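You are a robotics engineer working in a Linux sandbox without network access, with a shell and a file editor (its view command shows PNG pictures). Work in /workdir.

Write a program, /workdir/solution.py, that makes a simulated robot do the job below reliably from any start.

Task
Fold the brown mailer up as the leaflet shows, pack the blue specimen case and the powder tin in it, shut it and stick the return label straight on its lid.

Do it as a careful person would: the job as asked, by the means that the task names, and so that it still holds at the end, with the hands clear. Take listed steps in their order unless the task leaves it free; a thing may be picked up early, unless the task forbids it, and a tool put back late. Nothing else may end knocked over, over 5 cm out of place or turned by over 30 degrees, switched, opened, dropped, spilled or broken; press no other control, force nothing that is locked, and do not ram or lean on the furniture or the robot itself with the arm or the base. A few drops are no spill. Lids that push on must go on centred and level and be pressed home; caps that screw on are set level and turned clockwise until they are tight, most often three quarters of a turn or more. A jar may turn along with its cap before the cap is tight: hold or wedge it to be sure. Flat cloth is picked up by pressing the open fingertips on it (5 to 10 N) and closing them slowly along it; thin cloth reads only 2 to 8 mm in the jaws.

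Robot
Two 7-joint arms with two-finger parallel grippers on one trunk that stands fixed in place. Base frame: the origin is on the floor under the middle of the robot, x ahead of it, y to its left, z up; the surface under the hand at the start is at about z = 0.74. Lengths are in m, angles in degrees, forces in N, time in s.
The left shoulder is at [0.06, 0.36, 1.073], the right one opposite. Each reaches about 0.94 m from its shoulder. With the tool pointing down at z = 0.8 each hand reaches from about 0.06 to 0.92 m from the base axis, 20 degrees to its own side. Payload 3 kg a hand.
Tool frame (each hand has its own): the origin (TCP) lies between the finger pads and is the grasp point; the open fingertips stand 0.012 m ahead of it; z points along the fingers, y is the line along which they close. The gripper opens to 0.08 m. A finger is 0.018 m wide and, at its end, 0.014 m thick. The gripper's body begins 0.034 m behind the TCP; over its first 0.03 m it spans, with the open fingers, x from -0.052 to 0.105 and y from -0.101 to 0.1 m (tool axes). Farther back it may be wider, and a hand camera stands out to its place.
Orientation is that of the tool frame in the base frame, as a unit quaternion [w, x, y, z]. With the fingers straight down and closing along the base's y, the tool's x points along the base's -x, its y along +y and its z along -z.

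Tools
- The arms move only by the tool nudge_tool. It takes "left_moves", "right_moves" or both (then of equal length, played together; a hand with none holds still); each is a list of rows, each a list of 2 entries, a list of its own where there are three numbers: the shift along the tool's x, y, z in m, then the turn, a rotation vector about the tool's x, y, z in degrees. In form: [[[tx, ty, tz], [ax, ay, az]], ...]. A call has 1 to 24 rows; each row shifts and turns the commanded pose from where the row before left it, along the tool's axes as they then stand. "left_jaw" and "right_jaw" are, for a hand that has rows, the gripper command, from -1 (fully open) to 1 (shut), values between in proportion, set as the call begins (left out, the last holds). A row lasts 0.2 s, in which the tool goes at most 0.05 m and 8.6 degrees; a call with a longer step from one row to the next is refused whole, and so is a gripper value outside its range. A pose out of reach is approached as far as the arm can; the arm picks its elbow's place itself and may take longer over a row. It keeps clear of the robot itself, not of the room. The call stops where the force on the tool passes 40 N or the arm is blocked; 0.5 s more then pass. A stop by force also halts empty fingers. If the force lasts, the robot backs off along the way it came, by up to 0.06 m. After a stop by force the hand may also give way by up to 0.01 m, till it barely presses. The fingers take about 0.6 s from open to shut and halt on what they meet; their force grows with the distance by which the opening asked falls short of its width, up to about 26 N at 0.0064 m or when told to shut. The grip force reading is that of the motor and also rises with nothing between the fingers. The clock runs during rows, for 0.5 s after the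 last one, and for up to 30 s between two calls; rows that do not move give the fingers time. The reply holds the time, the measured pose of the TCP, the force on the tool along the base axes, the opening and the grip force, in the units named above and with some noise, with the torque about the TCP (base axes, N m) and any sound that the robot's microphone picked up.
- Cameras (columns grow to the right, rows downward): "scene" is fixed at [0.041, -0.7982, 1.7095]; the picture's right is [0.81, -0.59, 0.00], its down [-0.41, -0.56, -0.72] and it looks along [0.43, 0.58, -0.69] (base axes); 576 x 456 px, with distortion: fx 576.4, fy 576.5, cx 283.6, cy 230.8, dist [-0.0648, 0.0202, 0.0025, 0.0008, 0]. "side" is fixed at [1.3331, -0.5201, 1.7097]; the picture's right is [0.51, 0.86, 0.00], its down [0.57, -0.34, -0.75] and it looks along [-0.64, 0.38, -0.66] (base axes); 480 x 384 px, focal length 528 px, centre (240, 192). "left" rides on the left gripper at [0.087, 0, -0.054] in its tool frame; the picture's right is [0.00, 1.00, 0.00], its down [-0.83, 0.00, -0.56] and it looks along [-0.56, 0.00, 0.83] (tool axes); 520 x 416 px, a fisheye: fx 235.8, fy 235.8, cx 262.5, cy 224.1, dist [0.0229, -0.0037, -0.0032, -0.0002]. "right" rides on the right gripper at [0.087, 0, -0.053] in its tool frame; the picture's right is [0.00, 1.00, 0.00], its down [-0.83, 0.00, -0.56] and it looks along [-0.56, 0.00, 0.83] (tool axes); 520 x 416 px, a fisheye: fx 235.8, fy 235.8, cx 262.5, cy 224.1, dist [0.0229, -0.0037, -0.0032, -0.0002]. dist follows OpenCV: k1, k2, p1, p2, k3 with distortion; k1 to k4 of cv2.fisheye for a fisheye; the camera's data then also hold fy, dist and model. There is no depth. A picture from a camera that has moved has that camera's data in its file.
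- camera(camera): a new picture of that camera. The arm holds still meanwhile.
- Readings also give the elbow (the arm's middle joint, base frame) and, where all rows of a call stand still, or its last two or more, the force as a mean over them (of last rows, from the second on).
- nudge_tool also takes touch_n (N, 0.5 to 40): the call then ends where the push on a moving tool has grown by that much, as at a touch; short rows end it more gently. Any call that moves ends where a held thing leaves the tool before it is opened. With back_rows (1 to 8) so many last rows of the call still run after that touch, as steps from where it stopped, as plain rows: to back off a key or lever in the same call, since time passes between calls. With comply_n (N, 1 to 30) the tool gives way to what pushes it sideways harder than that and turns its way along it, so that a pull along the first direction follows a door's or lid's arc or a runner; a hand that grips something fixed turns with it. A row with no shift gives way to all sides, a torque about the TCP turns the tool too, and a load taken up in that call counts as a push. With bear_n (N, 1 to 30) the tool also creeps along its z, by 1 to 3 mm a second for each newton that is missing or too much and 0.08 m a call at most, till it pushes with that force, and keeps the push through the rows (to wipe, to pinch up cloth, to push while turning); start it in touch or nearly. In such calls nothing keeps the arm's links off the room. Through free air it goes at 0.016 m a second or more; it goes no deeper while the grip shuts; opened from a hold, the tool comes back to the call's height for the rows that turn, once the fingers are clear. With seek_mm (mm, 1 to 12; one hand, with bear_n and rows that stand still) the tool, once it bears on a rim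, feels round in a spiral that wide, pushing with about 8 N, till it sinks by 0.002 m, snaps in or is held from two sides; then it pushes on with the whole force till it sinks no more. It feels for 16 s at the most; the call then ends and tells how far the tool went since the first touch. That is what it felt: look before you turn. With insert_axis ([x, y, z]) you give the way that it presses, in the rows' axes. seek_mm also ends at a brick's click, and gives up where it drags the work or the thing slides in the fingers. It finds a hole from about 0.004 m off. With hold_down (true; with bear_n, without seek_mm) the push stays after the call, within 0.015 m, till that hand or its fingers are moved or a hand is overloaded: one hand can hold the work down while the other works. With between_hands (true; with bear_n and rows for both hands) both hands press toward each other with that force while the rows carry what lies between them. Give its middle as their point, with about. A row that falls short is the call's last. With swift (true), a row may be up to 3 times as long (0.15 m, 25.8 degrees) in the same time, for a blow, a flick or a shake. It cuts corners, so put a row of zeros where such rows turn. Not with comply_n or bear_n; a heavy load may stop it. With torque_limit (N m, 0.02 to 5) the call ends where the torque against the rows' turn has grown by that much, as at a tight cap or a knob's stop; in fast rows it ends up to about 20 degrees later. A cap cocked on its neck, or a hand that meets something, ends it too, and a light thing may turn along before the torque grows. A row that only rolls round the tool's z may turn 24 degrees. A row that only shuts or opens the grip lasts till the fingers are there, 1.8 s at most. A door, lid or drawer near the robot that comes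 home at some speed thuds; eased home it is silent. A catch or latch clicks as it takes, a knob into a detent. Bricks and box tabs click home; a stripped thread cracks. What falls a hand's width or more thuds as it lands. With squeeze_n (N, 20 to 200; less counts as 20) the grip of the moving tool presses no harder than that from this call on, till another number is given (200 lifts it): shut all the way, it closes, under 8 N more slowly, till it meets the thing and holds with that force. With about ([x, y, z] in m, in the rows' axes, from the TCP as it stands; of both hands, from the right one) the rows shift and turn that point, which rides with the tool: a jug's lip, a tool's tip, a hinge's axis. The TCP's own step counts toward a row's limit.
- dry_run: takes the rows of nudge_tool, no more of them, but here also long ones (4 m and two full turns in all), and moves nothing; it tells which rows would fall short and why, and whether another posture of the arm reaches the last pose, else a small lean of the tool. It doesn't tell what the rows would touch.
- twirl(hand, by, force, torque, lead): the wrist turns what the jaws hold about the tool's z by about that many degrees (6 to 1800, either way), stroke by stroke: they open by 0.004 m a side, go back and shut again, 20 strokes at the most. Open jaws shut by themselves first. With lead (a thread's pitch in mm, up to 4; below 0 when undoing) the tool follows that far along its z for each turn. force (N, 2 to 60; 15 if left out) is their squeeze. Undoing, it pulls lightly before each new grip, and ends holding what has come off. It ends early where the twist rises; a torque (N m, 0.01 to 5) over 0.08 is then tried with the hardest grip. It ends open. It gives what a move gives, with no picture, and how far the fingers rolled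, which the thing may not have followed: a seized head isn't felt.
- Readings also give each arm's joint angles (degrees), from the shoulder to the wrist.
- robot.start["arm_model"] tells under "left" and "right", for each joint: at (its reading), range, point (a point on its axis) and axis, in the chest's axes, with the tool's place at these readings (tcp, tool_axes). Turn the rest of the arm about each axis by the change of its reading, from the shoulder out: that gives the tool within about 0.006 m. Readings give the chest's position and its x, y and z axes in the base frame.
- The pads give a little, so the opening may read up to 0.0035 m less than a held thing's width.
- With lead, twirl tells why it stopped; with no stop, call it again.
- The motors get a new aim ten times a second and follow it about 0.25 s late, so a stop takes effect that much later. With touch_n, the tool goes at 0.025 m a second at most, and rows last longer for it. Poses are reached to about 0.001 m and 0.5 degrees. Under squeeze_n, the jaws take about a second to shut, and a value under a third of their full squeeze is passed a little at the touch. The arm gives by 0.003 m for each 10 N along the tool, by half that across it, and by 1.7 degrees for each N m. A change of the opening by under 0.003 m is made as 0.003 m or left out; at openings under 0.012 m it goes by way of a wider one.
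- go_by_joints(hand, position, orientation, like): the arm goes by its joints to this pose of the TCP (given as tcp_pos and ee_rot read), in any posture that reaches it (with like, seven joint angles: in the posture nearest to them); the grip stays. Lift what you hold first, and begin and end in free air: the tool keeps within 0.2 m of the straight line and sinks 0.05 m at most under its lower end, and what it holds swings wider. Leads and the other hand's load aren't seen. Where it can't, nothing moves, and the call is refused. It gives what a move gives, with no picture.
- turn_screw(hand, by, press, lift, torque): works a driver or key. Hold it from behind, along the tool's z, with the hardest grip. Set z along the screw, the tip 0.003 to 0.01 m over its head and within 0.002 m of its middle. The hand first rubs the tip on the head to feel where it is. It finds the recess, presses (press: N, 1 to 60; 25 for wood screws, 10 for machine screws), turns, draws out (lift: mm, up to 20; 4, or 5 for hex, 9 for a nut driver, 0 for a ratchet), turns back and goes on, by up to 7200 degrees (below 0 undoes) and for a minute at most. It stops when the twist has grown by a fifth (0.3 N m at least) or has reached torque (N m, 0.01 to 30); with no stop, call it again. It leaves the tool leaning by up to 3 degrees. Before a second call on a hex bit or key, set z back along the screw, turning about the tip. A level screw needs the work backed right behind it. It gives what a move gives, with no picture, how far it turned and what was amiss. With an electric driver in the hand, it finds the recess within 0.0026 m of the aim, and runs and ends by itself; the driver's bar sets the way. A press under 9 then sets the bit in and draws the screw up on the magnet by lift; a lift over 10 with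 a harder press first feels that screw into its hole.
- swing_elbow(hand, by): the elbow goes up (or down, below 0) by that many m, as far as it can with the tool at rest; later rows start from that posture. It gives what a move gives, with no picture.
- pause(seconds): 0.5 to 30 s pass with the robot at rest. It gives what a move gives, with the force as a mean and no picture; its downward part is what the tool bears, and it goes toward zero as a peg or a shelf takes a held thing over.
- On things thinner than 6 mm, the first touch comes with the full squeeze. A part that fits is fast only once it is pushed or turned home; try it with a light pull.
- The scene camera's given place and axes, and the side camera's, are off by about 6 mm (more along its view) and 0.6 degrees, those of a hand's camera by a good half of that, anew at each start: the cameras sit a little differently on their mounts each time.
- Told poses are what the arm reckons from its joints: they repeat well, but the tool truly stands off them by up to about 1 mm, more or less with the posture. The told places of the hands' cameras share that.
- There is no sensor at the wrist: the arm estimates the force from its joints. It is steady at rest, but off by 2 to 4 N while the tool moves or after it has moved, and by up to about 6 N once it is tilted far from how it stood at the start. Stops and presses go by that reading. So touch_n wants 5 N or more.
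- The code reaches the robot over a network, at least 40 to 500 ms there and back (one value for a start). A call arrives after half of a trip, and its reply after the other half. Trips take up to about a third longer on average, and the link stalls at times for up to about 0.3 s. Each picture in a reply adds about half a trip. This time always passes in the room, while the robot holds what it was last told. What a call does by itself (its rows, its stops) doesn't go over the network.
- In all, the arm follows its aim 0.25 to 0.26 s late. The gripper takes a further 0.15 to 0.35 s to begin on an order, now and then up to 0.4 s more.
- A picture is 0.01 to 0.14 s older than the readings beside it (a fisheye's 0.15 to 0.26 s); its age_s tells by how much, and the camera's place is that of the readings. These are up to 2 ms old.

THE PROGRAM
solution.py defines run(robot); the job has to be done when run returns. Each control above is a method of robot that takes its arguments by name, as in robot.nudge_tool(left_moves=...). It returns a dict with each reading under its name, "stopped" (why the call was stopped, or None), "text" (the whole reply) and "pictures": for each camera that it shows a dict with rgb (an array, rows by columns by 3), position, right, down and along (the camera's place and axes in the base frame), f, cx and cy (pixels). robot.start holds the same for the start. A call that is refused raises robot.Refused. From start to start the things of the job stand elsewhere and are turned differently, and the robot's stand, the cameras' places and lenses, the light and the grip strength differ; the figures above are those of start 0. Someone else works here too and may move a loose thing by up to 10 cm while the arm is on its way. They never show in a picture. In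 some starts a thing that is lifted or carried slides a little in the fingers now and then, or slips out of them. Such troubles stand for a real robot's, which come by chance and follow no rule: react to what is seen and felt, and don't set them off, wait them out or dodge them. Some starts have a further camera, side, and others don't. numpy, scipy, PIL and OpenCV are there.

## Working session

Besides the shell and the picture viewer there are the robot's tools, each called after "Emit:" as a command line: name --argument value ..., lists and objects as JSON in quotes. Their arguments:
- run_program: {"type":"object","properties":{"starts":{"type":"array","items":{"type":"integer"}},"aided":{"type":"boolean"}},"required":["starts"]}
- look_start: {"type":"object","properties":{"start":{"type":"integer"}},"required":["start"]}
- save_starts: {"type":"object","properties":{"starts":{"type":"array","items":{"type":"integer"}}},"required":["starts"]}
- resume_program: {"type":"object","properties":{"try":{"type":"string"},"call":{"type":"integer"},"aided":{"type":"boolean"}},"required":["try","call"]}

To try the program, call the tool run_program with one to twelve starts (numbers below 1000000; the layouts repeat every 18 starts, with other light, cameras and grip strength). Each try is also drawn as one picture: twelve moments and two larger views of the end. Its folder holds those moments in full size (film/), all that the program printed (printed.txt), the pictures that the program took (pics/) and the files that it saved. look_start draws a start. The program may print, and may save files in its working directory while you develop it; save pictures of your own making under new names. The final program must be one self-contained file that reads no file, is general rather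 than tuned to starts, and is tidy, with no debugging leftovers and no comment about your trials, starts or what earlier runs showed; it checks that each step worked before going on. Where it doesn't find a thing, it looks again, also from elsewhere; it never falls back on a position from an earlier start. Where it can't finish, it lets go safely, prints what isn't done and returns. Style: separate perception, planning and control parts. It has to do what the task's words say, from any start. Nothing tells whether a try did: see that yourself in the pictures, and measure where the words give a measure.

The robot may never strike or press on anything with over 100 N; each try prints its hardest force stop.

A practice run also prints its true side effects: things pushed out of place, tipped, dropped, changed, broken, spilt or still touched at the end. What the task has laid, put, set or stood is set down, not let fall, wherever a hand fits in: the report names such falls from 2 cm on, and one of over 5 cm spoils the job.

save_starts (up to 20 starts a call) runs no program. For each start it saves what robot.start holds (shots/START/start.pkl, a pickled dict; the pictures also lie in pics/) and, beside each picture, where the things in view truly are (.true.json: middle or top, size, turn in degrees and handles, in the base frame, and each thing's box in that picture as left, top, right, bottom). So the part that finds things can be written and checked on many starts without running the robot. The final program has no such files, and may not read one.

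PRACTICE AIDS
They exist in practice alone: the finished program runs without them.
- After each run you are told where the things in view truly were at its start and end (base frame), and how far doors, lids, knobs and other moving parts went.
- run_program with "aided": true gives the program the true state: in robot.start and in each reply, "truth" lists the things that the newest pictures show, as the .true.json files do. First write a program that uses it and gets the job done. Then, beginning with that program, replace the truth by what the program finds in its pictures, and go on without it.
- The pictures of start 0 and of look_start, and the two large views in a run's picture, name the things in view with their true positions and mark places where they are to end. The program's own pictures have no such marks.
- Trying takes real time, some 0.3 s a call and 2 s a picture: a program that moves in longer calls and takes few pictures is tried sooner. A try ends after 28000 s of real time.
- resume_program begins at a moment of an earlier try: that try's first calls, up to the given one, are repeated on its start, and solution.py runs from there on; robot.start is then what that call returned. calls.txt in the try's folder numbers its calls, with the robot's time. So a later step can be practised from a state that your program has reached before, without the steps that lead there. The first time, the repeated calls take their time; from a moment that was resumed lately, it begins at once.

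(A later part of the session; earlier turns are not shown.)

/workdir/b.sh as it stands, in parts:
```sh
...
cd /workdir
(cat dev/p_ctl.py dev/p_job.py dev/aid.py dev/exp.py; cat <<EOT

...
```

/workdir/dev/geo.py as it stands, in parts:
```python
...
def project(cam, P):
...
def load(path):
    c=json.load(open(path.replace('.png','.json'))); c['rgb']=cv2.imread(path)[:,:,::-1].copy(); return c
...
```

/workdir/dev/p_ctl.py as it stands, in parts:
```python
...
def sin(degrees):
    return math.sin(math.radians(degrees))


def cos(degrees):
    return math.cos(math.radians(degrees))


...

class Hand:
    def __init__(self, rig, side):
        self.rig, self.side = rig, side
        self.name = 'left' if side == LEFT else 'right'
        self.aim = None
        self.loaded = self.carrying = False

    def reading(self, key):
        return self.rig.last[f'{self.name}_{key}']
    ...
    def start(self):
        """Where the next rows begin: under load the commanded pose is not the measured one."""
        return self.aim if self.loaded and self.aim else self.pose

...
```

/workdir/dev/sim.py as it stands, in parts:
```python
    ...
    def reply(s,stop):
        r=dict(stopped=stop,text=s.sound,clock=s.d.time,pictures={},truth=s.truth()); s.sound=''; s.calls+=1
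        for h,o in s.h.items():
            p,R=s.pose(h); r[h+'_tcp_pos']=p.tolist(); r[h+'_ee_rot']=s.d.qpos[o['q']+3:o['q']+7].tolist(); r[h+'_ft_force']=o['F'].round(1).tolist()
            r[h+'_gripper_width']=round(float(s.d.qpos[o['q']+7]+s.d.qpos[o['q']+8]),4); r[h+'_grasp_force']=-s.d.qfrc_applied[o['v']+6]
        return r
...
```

View /workdir/v/a.png

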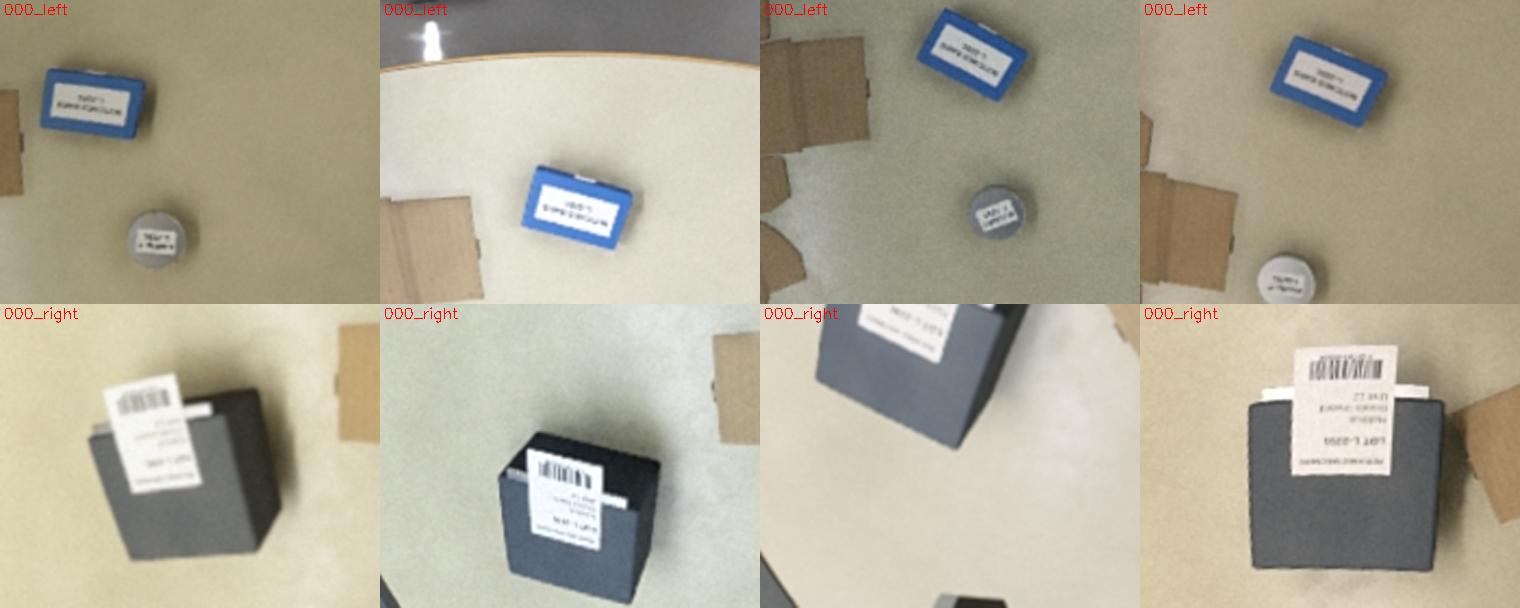

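```bash
cd /workdir; cat > dev/c2.py <<'E'
import sys; sys.path.insert(0,'dev')
from geo import *
import glob
def truth(s):
    T={}
    for f in glob.glob(f'shots/{s}/pics/*.true.json'): T.update({t['name']:t for t in json.load(open(f))['things']})
    return T
if __name__=='__main__':
  for s in range(18):
    S=pickle.load(open(f'shots/{s}/start.pkl','rb')); T=truth(s); out=''
    for h in ('left','right'):
        p=S['pictures'][h]; im=cv2.GaussianBlur(p['rgb'].astype(np.float32),(0,0),1)
        def col(P):
            uv=project(p,P).astype(np.float32).reshape(1,-1,2); return cv2.remap(im,uv[...,0],uv[...,1],1)[0]
        m=T['brown mailer']; a=np.radians(m['yaw']+90); R=np.array([[np.cos(a),np.sin(a),0],[-np.sin(a),np.cos(a),0],[0,0,1]])
        f=lambda c:(np.median(c[:,1]),np.median(np.log((c[:,0]+10)/(c[:,1]+10))),np.median(np.log((c[:,1]+10)/(c[:,2]+10))))
        sg=1 if h=='left' else -1
        card=col(np.array([[u,v*sg,0] for u in (-30,0,30) for v in (40,120,180)])@R/1e3+m['centre'])
        tab=col(np.array([[u,v*sg,0] for u in (80,100,120) for v in (160,180,200)])@R/1e3+m['centre'])
        c,t=f(card),f(tab); out+='%s table %3.0f %.2f %.2f card %3.0f %+.3f %+.2f'%(h[0],*t,c[0],c[1]-t[1],c[2]-t[2])
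        if h=='left':
            k=f(col(np.array([[.02*np.cos(b),.02*np.sin(b),.009] for b in range(7)])+T['powder tin']['centre'])); out+=' tin %3.0f %+.2f %+.2f | '%(k[0],k[1]-t[1],k[2]-t[2])
        else:
            L=T['return label']; a=np.radians(L['yaw']+90); R=np.array([[np.cos(a),np.sin(a),0],[-np.sin(a),np.cos(a),0],[0,0,1]])
            k=f(col(np.array([[u,v,0] for u in (-10,0,10,20,30) for v in (-26,26)])@R/1e3+L['centre'])); d=f(col(np.array([[u,v,0] for u in (50,60,70) for v in (-26,26)])@R/1e3+L['centre']))
            out+=' label %3.0f %+.2f feeder %3.0f %+.2f'%(k[0],k[2]-t[2],d[0],d[2]-t[2])
    print('%2d'%s,out, T['leaflet']['centre'] if 'leaflet' in T else '')
E
python3 dev/c2.py
```

```text
 0 l table 168 0.03 0.13 card 101 +0.152 +0.23 tin 128 -0.01 -0.05 | r table 210 0.03 0.15 card 164 +0.105 +0.16 label 187 -0.12 feeder 114 -0.12 
 1 l table 162 0.02 0.15 card 111 +0.124 +0.14 tin 113 -0.03 -0.12 | r table 188 0.03 0.13 card 147 +0.095 +0.12 label 222 -0.13 feeder 106 -0.18 
 2 l table 161 -0.00 0.12 card 124 +0.110 +0.15 tin 128 -0.04 -0.08 | r table 178 0.01 0.13 card 129 +0.113 +0.14 label 207 -0.14 feeder 101 -0.17 
 3 l table 223 0.01 0.06 card 147 +0.124 +0.16 tin 150 -0.03 -0.07 | r table  80 0.01 0.09 card 151 +0.107 +0.12 label 246 -0.10 feeder 109 -0.19 
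 4 l table 225 0.01 0.05 card 156 +0.111 +0.14 tin 188 -0.03 -0.09 | r table 206 0.01 0.07 card 163 +0.092 +0.11 label 250 -0.08 feeder 126 -0.18 
 5 l table 161 0.01 0.13 card 111 +0.124 +0.16 tin 129 -0.03 -0.07 | r table 185 0.00 0.13 card 143 +0.106 +0.13 label 156 -0.14 feeder  99 -0.17 
 6 l table 194 0.07 0.18 card 154 +0.100 +0.11 tin 141 -0.02 -0.11 | r table 202 0.00 0.08 card 156 +0.098 +0.14 label 231 -0.09 feeder 119 -0.13 
 7 l table 155 -0.00 0.09 card  98 +0.120 +0.15 tin 123 -0.03 -0.06 | r table 210 -0.02 0.06 card 162 +0.101 +0.12 label 232 -0.09 feeder 105 -0.19 
 8 l table 231 0.03 0.09 card 146 +0.119 +0.16 tin 202 -0.03 -0.08 | r table 193 0.03 0.10 card 157 +0.087 +0.11 label 238 -0.10 feeder 122 -0.17 
 9 l table 223 -0.02 0.13 card 170 +0.106 +0.11 tin 155 -0.03 -0.08 | r table 226 0.00 0.11 card 173 +0.094 +0.14 label 251 -0.11 feeder 126 -0.16 
10 l table 190 0.05 0.15 card 132 +0.118 +0.15 tin 111 -0.01 -0.06 | r table 176 -0.01 0.07 card 140 +0.096 +0.14 label 193 -0.09 feeder 102 -0.14 
11 l table 188 -0.00 0.07 card 126 +0.130 +0.18 tin 122 -0.02 -0.06 | r table 173 0.02 0.12 card 146 +0.099 +0.13 label 179 -0.11 feeder 104 -0.15 
12 l table 177 0.05 0.11 card 107 +0.136 +0.19 tin 176 -0.02 -0.07 | r table 191 0.03 0.15 card 136 +0.120 +0.12 label 238 -0.15 feeder 104 -0.20 
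13 l table 193 0.07 0.11 card 122 +0.153 +0.20 tin 129 -0.01 -0.07 | r table 182 0.06 0.15 card 142 +0.108 +0.15 label 216 -0.12 feeder  94 -0.16 
14 l table 214 0.00 0.02 card 126 +0.142 +0.21 tin 180 -0.01 -0.04 | r table 182 0.09 0.14 card 139 +0.100 +0.14 label 207 -0.10 feeder 101 -0.16 
15 l table 210 0.03 0.12 card 166 +0.096 +0.13 tin 156 -0.02 -0.07 | r table 229 -0.01 0.09 card 182 +0.092 +0.14 label 213 -0.10 feeder 144 -0.11 
16 l table 187 -0.01 0.10 card 125 +0.120 +0.17 tin 120 -0.02 -0.04 | r table 166 0.07 0.19 card 114 +0.118 +0.12 label 232 -0.16 feeder  99 -0.20 
17 l table 179 0.01 0.17 card 127 +0.124 +0.12 tin 131 -0.03 -0.07 | r table 179 0.03 0.15 card 130 +0.112 +0.15 label 199 -0.13 feeder  97 -0.16 
```

```bash
cd /workdir; cp -r dev dev_old5; python3 - <<'E'
s=open('dev/p_ctl.py').read()
i=s.index('class Hand:')
open('dev/p_ctl.py','w').write('\n\n# Control\n\n'+s[i:])
E
cat > dev/p_geo.py <<'E'
"""Folds the mailer, packs the case and the tin in it, shuts it and sticks the label on its lid."""
import math
import re

import cv2
import numpy as np
from scipy import ndimage
from scipy.optimize import least_squares
from scipy.spatial.transform import Rotation

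# Geometry. Places on the table are in mm, angles in degrees.

TABLE = 0.74
LEFT, RIGHT = 1, -1
SIDES = {LEFT: 'left', RIGHT: 'right'}
TIP = 12.2
STILL = [[[0, 0, 0], [0, 0, 0]]]
DOWN = np.array([[-1., 0, 0], [0, 1, 0], [0, 0, -1]])


class Trouble(Exception):
    """A step did not work."""


def sin(degrees):
    return math.sin(math.radians(degrees))


def cos(degrees):
    return math.cos(math.radians(degrees))


def turn(axis, degrees):
    c, s = cos(degrees), sin(degrees)
    return np.array({'x': [[1, 0, 0], [0, c, -s], [0, s, c]],
                     'y': [[c, 0, s], [0, 1, 0], [-s, 0, c]],
                     'z': [[c, -s, 0], [s, c, 0], [0, 0, 1]]}[axis])


def sweep(first, last, step=8.0):
    return np.linspace(first, last, int(abs(last - first) / step) + 2)


def attitude(lean_u=0.0, lean_v=0.0, yaw=0.0):
    """Tool axes with the wrist leaning toward +u and +v; at yaw 0 the camera is on the -u side."""
    return turn('y', lean_u) @ turn('x', -lean_v) @ turn('z', yaw) @ DOWN


class Frame:
    """A frame over the table: u ahead, v to the left, z up; `slope` tips u downward."""

    def __init__(self, x, y, yaw=0.0, z=0.0, slope=0.0):
        self.x, self.y, self.yaw = x, y, yaw
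        self.origin = np.array([x, y, z]) / 1000 + (0, 0, TABLE)
        self.axes = turn('z', yaw) @ turn('y', slope)

    def points(self, local):
        return self.origin + np.asarray(local) @ self.axes.T / 1000

    def point(self, u, v, z=0.0):
        return self.points((u, v, z))

    def local(self, point):
        return (np.asarray(point) - self.origin) @ self.axes * 1000

    def moved(self, u, v, yaw=0.0):
        x, y, _ = ROOM.local(self.point(u, v))
        return Frame(x, y, self.yaw + yaw)

    def pose(self, u, v, z, axes=DOWN, at=(0, 0, TIP)):
        """The tool pose that puts the tool's point `at` on (u, v, z)."""
        axes = self.axes @ axes
        return self.point(u, v, z) - axes @ np.array(at) / 1000, axes


ROOM = Frame(0, 0)

# The mailer's frame lies under the middle of its base, with u toward the lid of the flat blank.
HALF, WALL, SIDE, EAR_V, WING_V, LID = 51.5, 62.8, 88.3, 85.0, 76.8, 100.0
MID = 1.5


def rectangle(u0, u1, v0, v1):
    return [(u0, v0), (u1, v0), (u1, v1), (u0, v1)]


def mailer_panels():
    """name: (parent, hinge axis, hinge place, sense of folding, outline in the flat blank)"""
    back, top = HALF + WALL, HALF + WALL + LID
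    ear = np.array([(55.5, EAR_V), (113.5, EAR_V), (111.5, 108), (99, 132), (60, 132), (55.5, 128)])
    wing = np.array([(118, WING_V), (120, 88), (126, 100), (136, 112), (149, 123), (161, 131), (191, 131), (208, WING_V)])
    panels = {'base': (None, 'x', 0, 0, rectangle(-HALF, HALF, -SIDE, SIDE)),
              'front wall': ('base', 'y', -HALF, 1, rectangle(-back, -HALF, -EAR_V, EAR_V)),
              'back wall': ('base', 'y', HALF, -1, rectangle(HALF, back, -EAR_V, EAR_V)),
              'lid': ('back wall', 'y', back, -1, rectangle(back, top, -77.5, 77.5)),
              'flap': ('lid', 'y', top, -1, [(top, -71), (255, -71), (268, -58), (268, 58), (255, 71), (top, 71)])}
    for side, name in SIDES.items():
        inner = np.array([(-49, 158.1), (49, 158.1), (46.5, 219.3), (-46.5, 219.3)])
        for part, parent, hinge, outline in (
                ('front ear', 'front wall', EAR_V, ear * (-1, 1)),
                ('back ear', 'back wall', EAR_V, ear),
                ('wing', 'lid', WING_V, wing),
                ('outer wall', 'base', SIDE, rectangle(-53, 53, SIDE, 151.4)),
                ('wall top', f'{name} outer wall', 151.4, rectangle(-49, 49, 151.4, 158.1)),
                ('inner wall', f'{name} wall top', 158.1, inner)):
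            panels[f'{name} {part}'] = (parent, 'x', side * hinge, side, np.array(outline) * (1, side))
    return panels


PANELS = mailer_panels()
SLABS = {name: np.array([(u, v, z) for u, v in panel[4] for z in (0, 2 * MID)]) for name, panel in PANELS.items()}


def mailer_corners(state):
    """The corners of each panel in the base frame, for a state of x, y, yaw and fold angles."""
    box = Frame(state['x'], state['y'], state['yaw'])
    placed = {None: (box.axes / 1000, box.origin)}
    corners = []
    for name, (parent, axis, place, sense, _) in PANELS.items():
        axes, origin = placed[parent]
        hinge = np.array((0, place, MID) if axis == 'x' else (place, 0, MID))
        folded = axes @ turn(axis, sense * state.get(name, 0))
        placed[name] = folded, origin + (axes - folded) @ hinge
        corners.append(SLABS[name] @ folded.T + placed[name][1])
    return corners
E
cat > dev/p_see.py <<'E'


# Perception

class View:
    """A hand camera's picture. `mount` is how far the camera sits off its told place and axes."""

    def __init__(self, picture, hand_pose, side):
        self.picture, self.side = picture, side
        self.mount = np.zeros(6)
        self.told = np.array(picture['position']), np.array([picture[key] for key in ('right', 'down', 'along')])
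        self.colour = np.log(cv2.GaussianBlur(picture['rgb'].astype(np.float32), (0, 0), 0.8) + 10)
        rays = self.pixel_rays()
        self.clear = self.clear_of_hand(rays, *hand_pose)
        self.outside = self.card_distance(rays)

    def camera(self, mount=None):
        mount = self.mount if mount is None else mount
        place, axes = self.told
        return place + mount[:3] @ axes / 1000, cv2.Rodrigues(np.radians(mount[3:]))[0] @ axes

    def bent(self, angle):
        return angle * (1 + sum(k * angle ** (2 * n + 2) for n, k in enumerate(self.picture['dist'])))

    def project(self, points, mount=None):
        place, axes = self.camera(mount)
        x, y, z = np.moveaxis((points - place) @ axes.T, -1, 0)
        radius = np.hypot(x, y) + 1e-9
        scale = self.bent(np.arctan2(radius, z)) / radius
        lens = self.picture
        return np.stack([lens['cx'] + lens['f'] * x * scale, lens['cy'] + lens['fy'] * y * scale], axis=-1)

    def pixel_rays(self):
        lens = self.picture
        rows, columns = np.indices(lens['rgb'].shape[:2])
        x, y = (columns - lens['cx']) / lens['f'], (rows - lens['cy']) / lens['fy']
        radius = np.hypot(x, y) + 1e-9
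        angles = np.linspace(0, 1.3, 100)
        angle = np.interp(radius, self.bent(angles), angles)
        return np.dstack([x * np.sin(angle) / radius, y * np.sin(angle) / radius, np.cos(angle)]) @ self.told[1]

    def clear_of_hand(self, rays, tcp, tool):
        """The pixels inside the lens's circle that the open hand does not cover."""
        eye, along = (self.told[0] - tcp) @ tool * 1000, rays @ tool
        _, y, z = np.moveaxis(eye + along * ((12 - eye[0]) / np.minimum(along[..., :1], -1e-6)), -1, 0)
        covered = (z < -27) | ((z < 19) & (abs(y) > 24) & (abs(y) < 90))
        return ~covered & (rays @ self.told[1][2] > cos(61))

    def card_distance(self, rays):
        """For each pixel, how many pixels it lies outside the brown card; below 0 inside."""
        red, green, blue = np.moveaxis(self.colour, -1, 0)
        brown = red - green - 0.15 * (green - blue)
        eye = self.told[0]
        x, y, _ = np.moveaxis(eye + rays * (TABLE - eye[2]) / np.minimum(rays[..., 2:], -1e-6), -1, 0)
        table = self.clear & (x > 0.38) & (x < 0.8) & (abs(y) < 0.6)
        table &= green > np.percentile(green[table], 80) - 0.4
        brown -= np.percentile(brown[table], 25)
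        card = cv2.resize(brown, None, fx=2, fy=2, interpolation=cv2.INTER_LINEAR) > 0.052
        card = cv2.morphologyEx(card.astype(np.uint8), cv2.MORPH_CLOSE, np.ones((3, 3), np.uint8))
        card = cv2.morphologyEx(card, cv2.MORPH_OPEN, cv2.getStructuringElement(cv2.MORPH_ELLIPSE, (9, 9)))
        outside, inside = (cv2.distanceTransform(mask, cv2.DIST_L2, 5) for mask in (1 - card, card))
        return cv2.resize((outside - inside + card - 0.5) / 2, None, fx=0.5, fy=0.5, interpolation=cv2.INTER_AREA)

    def sees(self, points):
        columns, rows = np.moveaxis(self.project(points), -1, 0)
        return ndimage.map_coordinates(self.clear, [rows, columns], order=0)

    def off_card(self, points, mount=None):
        columns, rows = np.moveaxis(self.project(points, mount), -1, 0)
        return ndimage.map_coordinates(self.outside, [rows, columns], order=1, mode='nearest')

    def colours(self, points):
        return cv2.remap(self.colour, self.project(points).astype(np.float32), None, cv2.INTER_LINEAR)


def grid(frame, u_range, v_range, step):
    """Points over a frame's plane, as a picture whose rows run along u and columns along v."""
    u, v = np.meshgrid(np.arange(*u_range, step), np.arange(*v_range, step), indexing='ij')
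    return frame.points(np.dstack([u, v, 0 * u]))


def best_match(field, templates):
    """(score, row, column, key) of the template's middle where it suits the field best."""
    results = []
    for key, template in templates.items():
        rows, columns = (size // 2 for size in template.shape[:2])
        padded = cv2.copyMakeBorder(field.astype(np.float32), rows, rows, columns, columns, cv2.BORDER_CONSTANT)
        _, score, _, (column, row) = cv2.minMaxLoc(cv2.matchTemplate(padded, template.astype(np.float32), cv2.TM_CCORR))
        results.append((score, row, column, key))
    return max(results)


def search_blank(views):
    """The rough state of the flat blank, wherever it lies within reach."""
    step, reach = 5, 60
    u_range, v_range = (250, 830), (-500, 560)
    points = grid(Frame(0, 0, z=2), u_range, v_range, step)
    field = np.clip(sum(np.where(view.sees(points), -np.sign(view.off_card(points)), 0) for view in views), -1, 1)
    templates = {}
    for yaw in range(-90, 91, 3):
        shape = np.zeros((2 * reach + 1, 2 * reach + 1), np.uint8)
        for corners in mailer_corners({'x': 0, 'y': 0, 'yaw': yaw}):
            cv2.fillConvexPoly(shape, np.int32(np.round(corners[::2, 1::-1] * 1000 / step + reach)), 1)
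        templates[yaw] = (2.0 * shape - cv2.dilate(shape, np.ones((11, 11), np.uint8))) / shape.sum()
    _, row, column, yaw = best_match(field, templates)
    return {'x': u_range[0] + step * row, 'y': v_range[0] + step * column, 'yaw': yaw}


def silhouette(view, corners):
    """Points on the visible outline of the panels, as weights on all their corners."""
    eye = view.camera()[0]
    everything = np.vstack(corners)
    ahead = everything.mean(axis=0) - eye
    axes = Rotation.align_vectors([(0, 0, 1)], [ahead])[0].as_matrix()
    seen = (everything - eye) @ axes.T
    flat = seen[:, :2] / np.maximum(seen[:, 2:], 0.01)
    hulls, weights, probes, first = [], [], [], 0
    for panel in corners:
        ring = first + cv2.convexHull(flat[first:first + len(panel)].astype(np.float32), returnPoints=False)[:, 0]
        first += len(panel)
        along = flat[np.roll(ring, -1)] - flat[ring]
        outward = along[:, ::-1] * (1, -1) / (np.linalg.norm(along, axis=1, keepdims=True) + 1e-12)
        hulls.append((outward, np.sum(outward * flat[ring], axis=1)))
        for a, b, normal in zip(ring, np.roll(ring, -1), outward):
            count = round(np.linalg.norm(flat[a] - flat[b]) / 0.022)
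            for t in (np.arange(count) + 0.5) / max(count, 1):
                weight = np.zeros(len(everything))
                weight[[a, b]] = 1 - t, t
                point = weight @ seen
                weights.append(weight)
                probes.append([point[:2] / point[2] + normal * out for out in (0.002, 0.016)])
    weights, probes = np.array(weights), np.array(probes)
    hidden = np.any([np.all(probes @ outward.T < offset, axis=-1) for outward, offset in hulls], axis=(0, 2))
    return weights[~hidden & view.sees(weights @ everything)]


def outline_cost(views, state):
    corners = mailer_corners(state)
    misses = np.concatenate([view.off_card(silhouette(view, corners) @ np.vstack(corners)) for view in views])
    return np.mean(np.minimum(abs(misses), 12))


def fit_mailer(views, guess, spread, calibrate=False):
    """Fits the mailer's outline to the card in the views.

    `spread` names what may change, with the size of its doubt. With `calibrate` the cameras' mounts are fitted too.
    Gives the state and the share of the outline that lies on an edge of the card.
    """
    names = list(spread)
    sides = sorted({view.side for view in views}) if calibrate else []
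    prior = np.array([guess.get(name, 0) for name in names] + [0] * 6 * len(sides), float)
    doubt = np.array([spread[name] for name in names] + [4, 4, 4, 0.4, 0.4, 0.4] * len(sides), float)

    def unpacked(values):
        return {**guess, **dict(zip(names, values))}, dict(zip(sides, values[len(names):].reshape(-1, 6)))

    def misses(values, outlines):
        state, mounts = unpacked(values)
        corners = np.vstack(mailer_corners(state))
        return np.concatenate([view.off_card(outline @ corners, mounts.get(view.side))
                               for view, outline in zip(views, outlines)])

    def residuals(steps, outlines, scale):
        miss = misses(prior + steps * doubt, outlines) / scale
        return np.append(np.sign(miss) * np.sqrt(np.log1p(miss ** 2)), 1.5 * steps)

    steps = np.zeros(len(prior))
    for scale in (8, 4, 2, 1, 0.7):
        corners = mailer_corners(unpacked(prior + steps * doubt)[0])
        outlines = [silhouette(view, corners) for view in views]
        steps = least_squares(residuals, steps + 10, args=(outlines, scale), max_nfev=12).x if False else \
            gauss_newton(lambda s: residuals(s, outlines, scale), steps)
    state, mounts = unpacked(prior + steps * doubt)
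    return state, mounts, np.mean(abs(misses(prior + steps * doubt, outlines)) < 1.5)
E
python3 - <<'E'
s=open('/workdir/dev/p_see.py').read()
a=s.index("    def residuals(steps, outlines, scale):")
s=s[:a]+'''    values = prior.copy()
    for scale in (10, 6, 3, 2, 1, 0.7):
        corners = mailer_corners(unpacked(values)[0])
        outlines = [silhouette(view, corners) for view in views]
        for _ in range(3):
            miss = misses(values, outlines)
            slopes = np.column_stack([(misses(values + nudge, outlines) - miss) / 0.05 for nudge in np.diag(doubt * 0.05)])
            weighted = slopes.T * 0.3 / (scale ** 2 + miss ** 2)
            values -= doubt * np.linalg.solve(weighted @ slopes + np.eye(len(values)), weighted @ miss + (values - prior) / doubt)
    return *unpacked(values), np.mean(abs(misses(values, outlines)) < 1.5)
'''
open('/workdir/dev/p_see.py','w').write(s)
g=open('/workdir/dev/p_geo.py').read().replace("from scipy.optimize import least_squares\n","")
open('/workdir/dev/p_geo.py','w').write(g)
E
cat > dev/pv.py <<'E'
import sys,time,pickle,json,glob; sys.path.insert(0,'/workdir/dev')
for n in ('p_geo','p_see'): exec(compile(open('/workdir/dev/%s.py'%n).read(),n,'exec'))
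from c2 import truth
def hp(S,h):
    w,x,y,z=S[h+'_ee_rot']; return np.array(S[h+'_tcp_pos']),Rotation.from_quat([x,y,z,w]).as_matrix()
def start_views(s):
    S=pickle.load(open(f'/workdir/shots/{s}/start.pkl','rb'))
    return [View(S['pictures'][n],hp(S,n),k) for k,n in SIDES.items()]
def draw(view,state=None,tag='',k=1,crop=None):
    im=view.picture['rgb'].copy(); im[~view.clear]//=2; im=cv2.resize(im,None,fx=k,fy=k,interpolation=cv2.INTER_CUBIC)
    o=cv2.resize(view.outside,None,fx=k,fy=k); e=(o<0)&(cv2.dilate(o,np.ones((2,2)))>0); im[e]=(0,0,255)
    if state:
        C=mailer_corners(state); P=silhouette(view,C)@np.vstack(C); uv=view.project(P)
        for p,m in zip(uv,view.off_card(P)): cv2.circle(im,tuple(np.int32((p+.5)*k-.5+.5)),1,(0,255,0) if abs(m)<1.5 else (255,0,0),-1)
        if crop:
            c=np.clip((uv.min(0)+uv.max(0))/2,crop/2,np.array([520,416])-crop/2); x,y=np.int32((c-crop/2)*k); im=im[y:y+int(crop*k),x:x+int(crop*k)].copy()
    cv2.putText(im,tag,(3,14),0,.5,(255,255,0),1); return im
def sheet(F,cols,path='/workdir/v/a.png'):
    h,w=F[0].shape[:2]; F=[cv2.resize(f,(w,h)) for f in F]; F=F+[F[0]*0]*(-len(F)%cols); cv2.imwrite(path,np.vstack([np.hstack(F[i:i+cols]) for i in range(0,len(F),cols)])[:,:,::-1])
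E
cat > dev/t2.py <<'E'
exec(open('/workdir/dev/pv.py').read())
F=[]
for s in range(18):
    t=time.time(); V=start_views(s); T=truth(s)['brown mailer']; g=search_blank(V); t1=time.time()
    st,m,q=fit_mailer(V,g,dict(x=20,y=20,yaw=5),True)
    print(s,g,np.round([st['x']-T['centre'][0]*1e3,st['y']-T['centre'][1]*1e3,st['yaw']-90-T['yaw']],1),'%.2f'%q,{k:np.round(v,1).tolist() for k,v in m.items()},'%.1f %.1f'%(t1-t,time.time()-t1))
    for v in V: v.mount=m[v.side]
    if s in (0,8,15): F+=[draw(v,st) for v in V]
sheet(F,3)
E
python3 dev/t2.py
```

```text
0 {'x': 530, 'y': -10, 'yaw': -3} [-4.6 -5.  -0.6] 0.96 {-1: [-0.1, -0.6, 0.6, -0.0, 0.1, 0.1], 1: [-1.3, 1.3, -3.4, -0.2, 0.3, 0.1]} 0.2 0.2
1 {'x': 560, 'y': -85, 'yaw': 30} [-5.9 -2.6 -0.4] 0.93 {-1: [-1.9, -3.4, -6.9, -0.0, -0.1, 0.4], 1: [1.0, -1.1, 8.0, -0.1, -0.1, -0.0]} 0.2 0.2
2 {'x': 580, 'y': 85, 'yaw': -42} [ 0.9 -5.2  0.1] 0.97 {-1: [-3.4, 3.2, -1.7, -0.1, -0.2, -0.2], 1: [3.9, -1.2, -1.2, -0.0, 0.2, -0.0]} 0.2 0.2
3 {'x': 525, 'y': -50, 'yaw': -21} [-0.6 -4.5 -0. ] 0.97 {-1: [-1.3, 1.9, 2.1, -0.1, 0.3, 0.0], 1: [0.2, -0.3, -5.7, 0.0, 0.4, -0.0]} 0.2 0.2
4 {'x': 585, 'y': -25, 'yaw': 3} [ 1.5 -2.8  0.2] 0.97 {-1: [-5.1, 1.1, -4.4, -0.3, -0.0, -0.1], 1: [1.4, 1.1, -1.2, 0.0, -0.0, 0.1]} 0.2 0.2
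5 {'x': 510, 'y': -75, 'yaw': 24} [-4.5 -5.3 -0.7] 0.96 {-1: [-0.3, -0.8, 4.3, -0.1, 0.4, 0.0], 1: [-2.8, -1.1, -5.4, -0.1, 0.4, -0.1]} 0.2 0.2
6 {'x': 565, 'y': 95, 'yaw': -3} [3.4 1.  0.4] 0.97 {-1: [-0.5, 0.2, 0.5, 0.0, 0.1, 0.0], 1: [3.3, 0.8, -3.7, 0.3, -0.1, -0.0]} 0.2 0.2
7 {'x': 570, 'y': -60, 'yaw': 0} [-1.7 -4.8 -0.1] 0.98 {-1: [-0.3, 0.5, -10.6, 0.1, -0.3, -0.2], 1: [0.1, 2.3, 3.1, -0.1, -0.3, 0.2]} 0.2 0.2
8 {'x': 520, 'y': -10, 'yaw': 27} [-3.8 -1.7 -0. ] 0.95 {-1: [0.9, -1.7, -6.8, -0.1, -0.1, -0.2], 1: [-1.8, 1.4, -2.8, -0.1, 0.2, 0.3]} 0.2 0.2
9 {'x': 565, 'y': 155, 'yaw': -30} [ 5.9  0.7 -0.7] 0.91 {-1: [-0.1, 3.6, -3.9, -0.0, -0.2, -0.1], 1: [1.7, 1.5, -3.9, 0.4, 0.3, 0.3]} 0.2 0.2
10 {'x': 540, 'y': -50, 'yaw': -15} [-0.2 -0.2  0.3] 0.98 {-1: [-2.0, 0.6, -3.7, 0.0, 0.1, 0.0], 1: [1.9, -0.2, 0.7, 0.2, -0.0, 0.0]} 0.1 0.2
11 {'x': 585, 'y': -5, 'yaw': -21} [ 3.5 -1.1 -0.3] 0.93 {-1: [-2.8, 4.4, -11.1, 0.1, -0.3, -0.1], 1: [2.1, 3.0, -4.6, 0.2, 0.1, 0.0]} 0.2 0.2
12 {'x': 540, 'y': -35, 'yaw': -15} [-2.9 -2.8  0.4] 0.99 {-1: [0.7, -1.0, 3.6, 0.1, 0.0, -0.0], 1: [-2.0, -0.2, -3.7, -0.1, 0.2, -0.0]} 0.2 0.2
13 {'x': 510, 'y': 35, 'yaw': -36} [-2.4 -0.1  0.4] 0.92 {-1: [-2.5, -2.3, 2.7, -0.1, 0.1, -0.4], 1: [0.8, -1.1, -1.4, -0.2, -0.2, 0.2]} 0.2 0.2
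14 {'x': 490, 'y': -35, 'yaw': -6} [-1.9 -4.  -0.5] 0.93 {-1: [-2.4, 4.0, 1.1, 0.2, 0.4, 0.2], 1: [3.6, -3.0, -2.8, -0.3, 0.2, -0.2]} 0.2 0.2
15 {'x': 545, 'y': 140, 'yaw': -27} [ 3.5 -1.7  0.2] 0.93 {-1: [-0.7, 4.1, -9.7, 0.4, -0.6, -0.1], 1: [0.1, 2.9, -2.9, 0.5, 0.3, 0.1]} 0.2 0.2
16 {'x': 480, 'y': -10, 'yaw': 24} [ 1.6 -3.3 -0.3] 0.97 {-1: [-0.9, 2.4, -7.4, -0.2, -0.3, 0.1], 1: [0.3, 3.0, -1.7, -0.0, 0.6, 0.3]} 0.2 0.2
17 {'x': 495, 'y': 0, 'yaw': -6} [ 1.3 -3.3  0.4] 0.93 {-1: [4.2, 2.1, -4.0, -0.3, -0.1, -0.1], 1: [-2.0, 3.4, -0.6, 0.0, -0.1, 0.2]} 0.2 0.2
```

View /workdir/v/a.png

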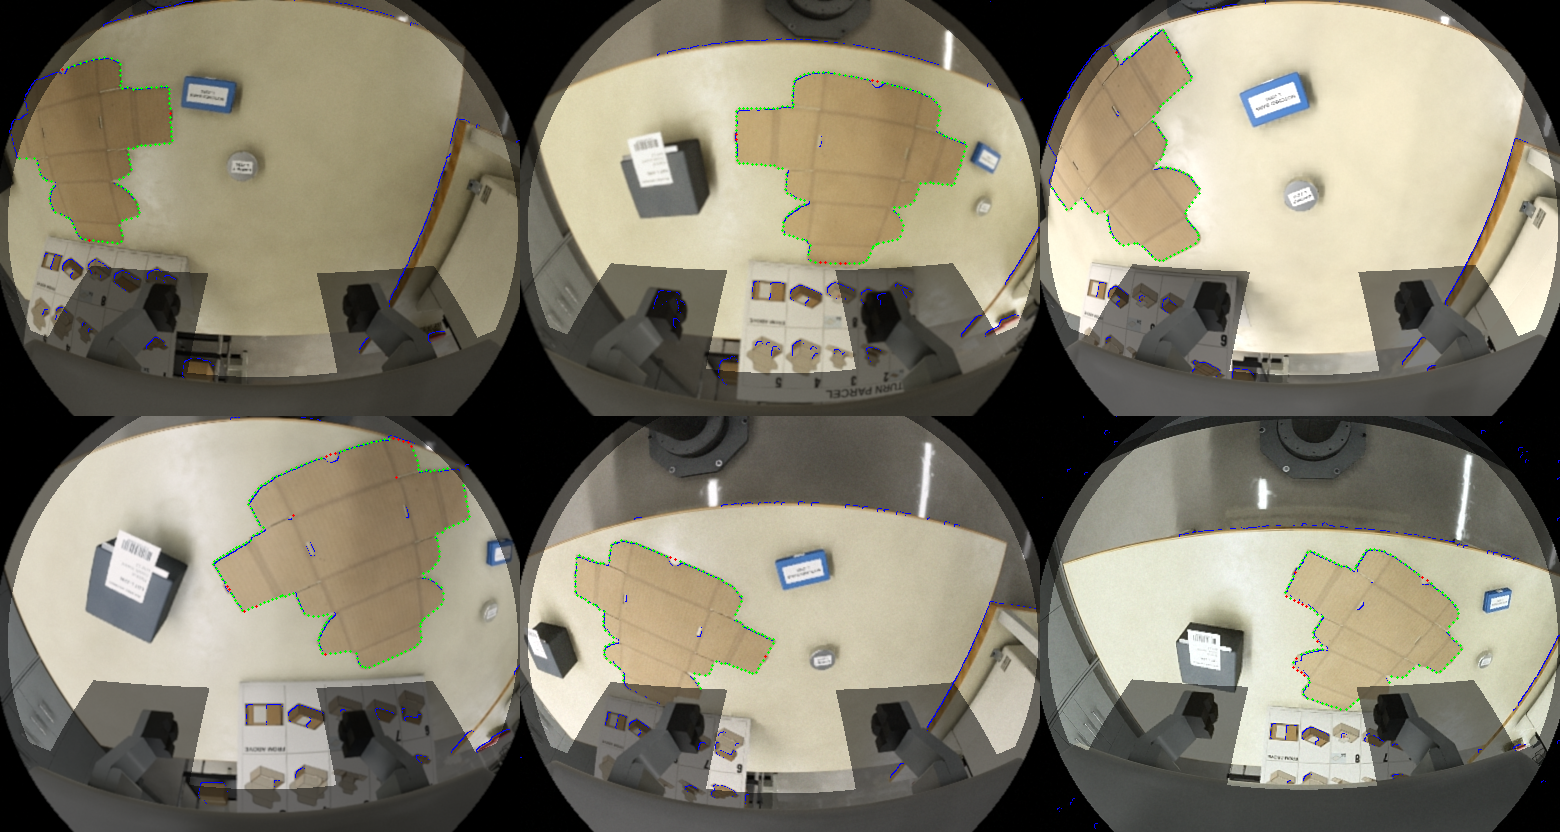

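```bash
cd /workdir; sed -i 's/\[4, 4, 4, 0.4, 0.4, 0.4\]/[3, 3, 6, 0.4, 0.4, 0.4]/' dev/p_see.py; cat >> dev/p_see.py <<'E'


def find_table_edge(views):
    """A frame on the table's near edge, with u pointing onto the table; None if the edge is not in view."""
    marks = []
    for view in views:
        points = grid(ROOM, (220, 480), (-500, 500), 2)
        light = cv2.blur(view.colours(points)[..., 0], (5, 1))
        steps = np.where(view.sees(points[2:]) & view.sees(points[:-2]), light[2:] - light[:-2], 0)
        marks += [ROOM.local(points[row + 1, column])[:2] for column, row in enumerate(steps.argmax(axis=0))
                  if steps[row, column] > 0.12]
    x, y = np.reshape(marks, (-1, 2)).T
    lines = [(abs(x - slope * y - offset) < 3) for slope in np.arange(-0.2, 0.2, 0.01) for offset in range(220, 480, 2)]
    on_line = max(lines, key=np.count_nonzero)
    if np.count_nonzero(on_line) < 100:
        return None
    slope, offset = np.polyfit(y[on_line], x[on_line], 1)
    return Frame(offset, 0, -math.degrees(math.atan(slope)))


def edge_directions(view, points):
    """How each edge runs in the picture at these points, as a doubled angle, so that light and shade don't matter."""
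    colours = view.colours(points)
    green = colours[..., 1:2]
    colours = cv2.GaussianBlur(np.dstack([green, 1.5 * (colours[..., 2:] - green)]), (0, 0), 0.8)
    rise = np.gradient(colours, axis=0) + 1j * np.gradient(colours, axis=1)
    doubled = np.sum(rise ** 2, axis=2) / (np.sum(abs(rise) ** 2, axis=2) + 0.012 ** 2) * view.sees(points)
    return np.dstack([doubled.real, doubled.imag])


def outline_template(outline, yaw, step):
    corners = np.array(outline) @ turn('z', yaw)[:2, :2].T / step
    reach = int(abs(corners).max()) + 3
    template = np.zeros((2 * reach + 1, 2 * reach + 1), complex)
    count = 0
    for a, b in zip(corners, np.roll(corners, -1, axis=0)):
        along = complex(*(b - a))
        for place in np.linspace(a, b, round(3 * abs(along)), endpoint=False) + reach:
            (row, column), (down, right) = place.astype(int), place % 1
            template[row:row + 2, column:column + 2] -= np.outer((1 - down, down), (1 - right, right)) * (along / abs(along)) ** 2
            count += 1
    return np.dstack([template.real, template.imag]) / count


def find_outline(views, outline, plane, u_range, v_range, yaws, step=1.0):
    """(score, u, v, yaw) of a flat outline in the plane of a frame; the score is 1 if all of it shows clearly."""
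    margin = np.linalg.norm(outline, axis=1).max() + 4
    u_range, v_range = ((low - margin, high + margin) for low, high in (u_range, v_range))
    points = grid(plane, u_range, v_range, step)
    templates = {yaw: outline_template(outline, yaw, step) for yaw in yaws}
    score, row, column, yaw = max(best_match(edge_directions(view, points), templates) for view in views)
    return score, u_range[0] + step * row, v_range[0] + step * column, yaw
E
cat > dev/t3.py <<'E'
exec(open('/workdir/dev/pv.py').read())
F=[]
CASE=rectangle(-24,24,-38,38); TIN=[(24*cos(a),24*sin(a)) for a in range(0,360,15)]; LAB=rectangle(-40,40,-30,30)
for s in range(18):
    V=start_views(s); T=truth(s); g=search_blank(V)
    st,m,q=fit_mailer(V,dict(x=T['brown mailer']['centre'][0]*1e3,y=T['brown mailer']['centre'][1]*1e3,yaw=T['brown mailer']['yaw']+90),dict(x=.3,y=.3,yaw=.3),True)
    for v in V: v.mount=m[v.side]
    t=time.time(); e=find_table_edge(V); o='%2d edge '%s+('%.0f %.1f'%(e.x,e.yaw) if e else 'None')
    for n,O,z,ur,vr,yaws in (('blue specimen case',CASE,18,(400,780),(100,560),range(-90,90,4)),('powder tin',TIN,18,(400,780),(100,560),[0]),('return label',LAB,76,(420,760),(-520,-80),range(-60,60,4))):
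        sc,u,v,a=find_outline(V,O,Frame(0,0,z=z),ur,vr,yaws,2); c=T[n]
        o+=' | %s %.2f %4.0f %4.0f %3.0f'%(n[-5:],sc,u-c['centre'][0]*1e3,v-c['centre'][1]*1e3,(a-c['yaw']-90+90)%180-90 if len(yaws)>1 else 0)
    print(o,'%.1f'%(time.time()-t))
E
python3 dev/t3.py
```

```text
 0 edge 370 -0.1 |  case 0.89    0    2   2 | r tin 0.91    0    1   0 | label 0.87    1   -4   0 1.7
 1 edge 421 -0.1 |  case 0.91    1    0   0 | r tin 0.84   -3   -2   0 | label 0.79    1   -1  -2 1.7
 2 edge 369 0.0 |  case 0.84    1    2   0 | r tin 0.86    2    0   0 | label 0.84   -1    0   2 1.7
 3 edge 369 0.1 |  case 0.88   -3    3  -1 | r tin 0.84    1    4   0 | label 0.82    0   -1   2 1.8
 4 edge 418 0.3 |  case 0.87   -4    3  -2 | r tin 0.85    0    4   0 | label 0.86    1   -3   1 1.7
 5 edge 370 0.3 |  case 0.87   -4    1   1 | r tin 0.87    0    2   0 | label 0.90    1   -2   0 1.7
 6 edge 418 -0.1 |  case 0.83    1    2   2 | r tin 0.72   -5    2   0 | label 0.84    1   -3   1 1.7
 7 edge 419 0.1 |  case 0.90   -1    1   1 | r tin 0.91   -1    1   0 | label 0.89    2   -3   1 1.8
 8 edge 369 -0.2 |  case 0.90    0    1  -1 | r tin 0.90   -3    2   0 | label 0.86    2   -4  -1 1.8
 9 edge 418 0.0 |  case 0.84    1    2  -1 | r tin 0.75    2    3   0 | label 0.87    0   -3   2 1.8
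10 edge 368 -0.2 |  case 0.86   -3    1   1 | r tin 0.80    2    3   0 | label 0.84   -2   -1   0 1.8
11 edge 470 0.2 |  case 0.83    0    4  -1 | r tin 0.80   -3    3   0 | label 0.81    2    0   2 1.8
12 edge 368 -0.3 |  case 0.90    0    3   1 | r tin 0.94    0    1   0 | label 0.83    1    1   1 1.7
13 edge 371 -0.0 |  case 0.91   -2    0   1 | r tin 0.91   -1    0   0 | label 0.88    1    0   0 1.8
14 edge 369 0.1 |  case 0.89    1    2  -1 | r tin 0.92    3    2   0 | label 0.88    1   -3  -1 1.8
15 edge 368 -0.4 |  case 0.86   -3    4  -1 | r tin 0.86    3    4   0 | label 0.86   -4   -3  -1 1.9
16 edge 372 0.3 |  case 0.88   -1    1   1 | r tin 0.79   -2    2   0 | label 0.81    1    1   0 1.9
17 edge 370 -0.0 |  case 0.89    0   -1   2 | r tin 0.87    1    0   0 | label 0.89   -1   -2  -1 1.9
```

```bash
cd /workdir; cat > dev/t4.py <<'E'
exec(open('/workdir/dev/pv.py').read())
E=[370,420,370,370,420,370,420,420,370,420,370,470,370,370,370,370,370,370]
for s in range(18):
    T=truth(s); sx=E[s]+50; L=T['return label']; F=Frame(L['centre'][0]*1e3,L['centre'][1]*1e3,L['yaw']+90)
    C=ROOM.local(F.points([(u,v,0) for u,v in rectangle(-16,102,-60,60)]))[:,:2]; Lc=ROOM.local(F.points([(u,v,0) for u,v in rectangle(-40,40,-30,30)]))[:,:2]
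    c=T['blue specimen case']; K=ROOM.local(Frame(c['centre'][0]*1e3,c['centre'][1]*1e3,c['yaw']).points([(u,v,0) for u,v in rectangle(-38,38,-24,24)]))[:,:2]; t=np.array(T['powder tin']['centre'])*1e3
    m=T['brown mailer']
    print('%2d mailer u %4.0f y %4.0f yaw %3.0f| feeder near-left u %3.0f y %4.0f far-left %3.0f %4.0f label u %3.0f y %4.0f | case umin %3.0f ymin %3.0f tin umin %3.0f ymin %3.0f | gap %3.0f'%(s,m['centre'][0]*1e3-sx,m['centre'][1]*1e3,m['yaw']+90,C[3,0]-sx,C[3,1],C[2,0]-sx,C[2,1],Lc[3,0]-sx,Lc[3,1],K[:,0].min()-sx,K[:,1].min(),t[0]-25-sx,t[1]-25,K[:,1].min()-C[3,1]), T.get('leaflet',{}).get('centre'))
E
python3 dev/t4.py
```

```text
 0 mailer u  115 y   -7 yaw  -3| feeder near-left u  91 y -289 far-left 209 -281 label u  69 y -321 | case umin  68 ymin 235 tin umin 189 ymin 300 | gap 524 None
 1 mailer u   92 y  -78 yaw  31| feeder near-left u 119 y -309 far-left 233 -280 label u 103 y -344 | case umin  72 ymin 186 tin umin 220 ymin 257 | gap 495 None
 2 mailer u  159 y   91 yaw -41| feeder near-left u 129 y -203 far-left 247 -208 label u 104 y -233 | case umin  91 ymin 318 tin umin 217 ymin 369 | gap 522 None
 3 mailer u  105 y  -52 yaw -20| feeder near-left u  90 y -263 far-left 206 -242 label u  71 y -296 | case umin  29 ymin 256 tin umin 190 ymin 327 | gap 519 None
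 4 mailer u  113 y  -22 yaw   2| feeder near-left u 112 y -319 far-left 229 -305 label u  92 y -352 | case umin  35 ymin 237 tin umin 183 ymin 215 | gap 556 None
 5 mailer u   92 y  -76 yaw  26| feeder near-left u 117 y -309 far-left 235 -317 label u  91 y -337 | case umin  52 ymin 193 tin umin 191 ymin 279 | gap 502 None
 6 mailer u   93 y   92 yaw  -3| feeder near-left u 120 y -154 far-left 238 -164 label u  94 y -182 | case umin  29 ymin 381 tin umin 206 ymin 397 | gap 535 None
 7 mailer u  100 y  -49 yaw  -1| feeder near-left u 150 y -319 far-left 263 -353 label u 119 y -341 | case umin  42 ymin 217 tin umin 194 ymin 256 | gap 536 None
 8 mailer u  100 y   -8 yaw  27| feeder near-left u 151 y -254 far-left 252 -315 label u 115 y -268 | case umin  46 ymin 274 tin umin 190 ymin 325 | gap 529 None
 9 mailer u   93 y  151 yaw -28| feeder near-left u 170 y -125 far-left 272 -184 label u 134 y -139 | case umin  47 ymin 349 tin umin 207 ymin 370 | gap 474 None
10 mailer u  122 y  -48 yaw -16| feeder near-left u  84 y -294 far-left 201 -277 label u  64 y -327 | case umin  56 ymin 246 tin umin 211 ymin 296 | gap 539 None
11 mailer u   67 y   -6 yaw -20| feeder near-left u 140 y -195 far-left 258 -207 label u 113 y -222 | case umin  84 ymin 352 tin umin 204 ymin 324 | gap 547 None
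12 mailer u  124 y  -36 yaw -16| feeder near-left u  98 y -317 far-left 212 -287 label u  83 y -352 | case umin  14 ymin 223 tin umin 191 ymin 200 | gap 540 None
13 mailer u   92 y   32 yaw -36| feeder near-left u 133 y -256 far-left 251 -256 label u 109 y -286 | case umin  82 ymin 249 tin umin 186 ymin 273 | gap 505 None
14 mailer u   75 y  -35 yaw  -5| feeder near-left u 106 y -333 far-left 223 -322 label u  85 y -365 | case umin  72 ymin 234 tin umin 176 ymin 245 | gap 566 None
15 mailer u  128 y  141 yaw -28| feeder near-left u 140 y -155 far-left 256 -178 label u 110 y -180 | case umin  17 ymin 356 tin umin 196 ymin 419 | gap 511 None
16 mailer u   61 y  -10 yaw  24| feeder near-left u  97 y -232 far-left 215 -240 label u  71 y -260 | case umin  29 ymin 320 tin umin 189 ymin 373 | gap 552 None
17 mailer u   76 y    5 yaw  -5| feeder near-left u  90 y -293 far-left 203 -259 label u  76 y -329 | case umin  54 ymin 253 tin umin 190 ymin 283 | gap 546 None
```

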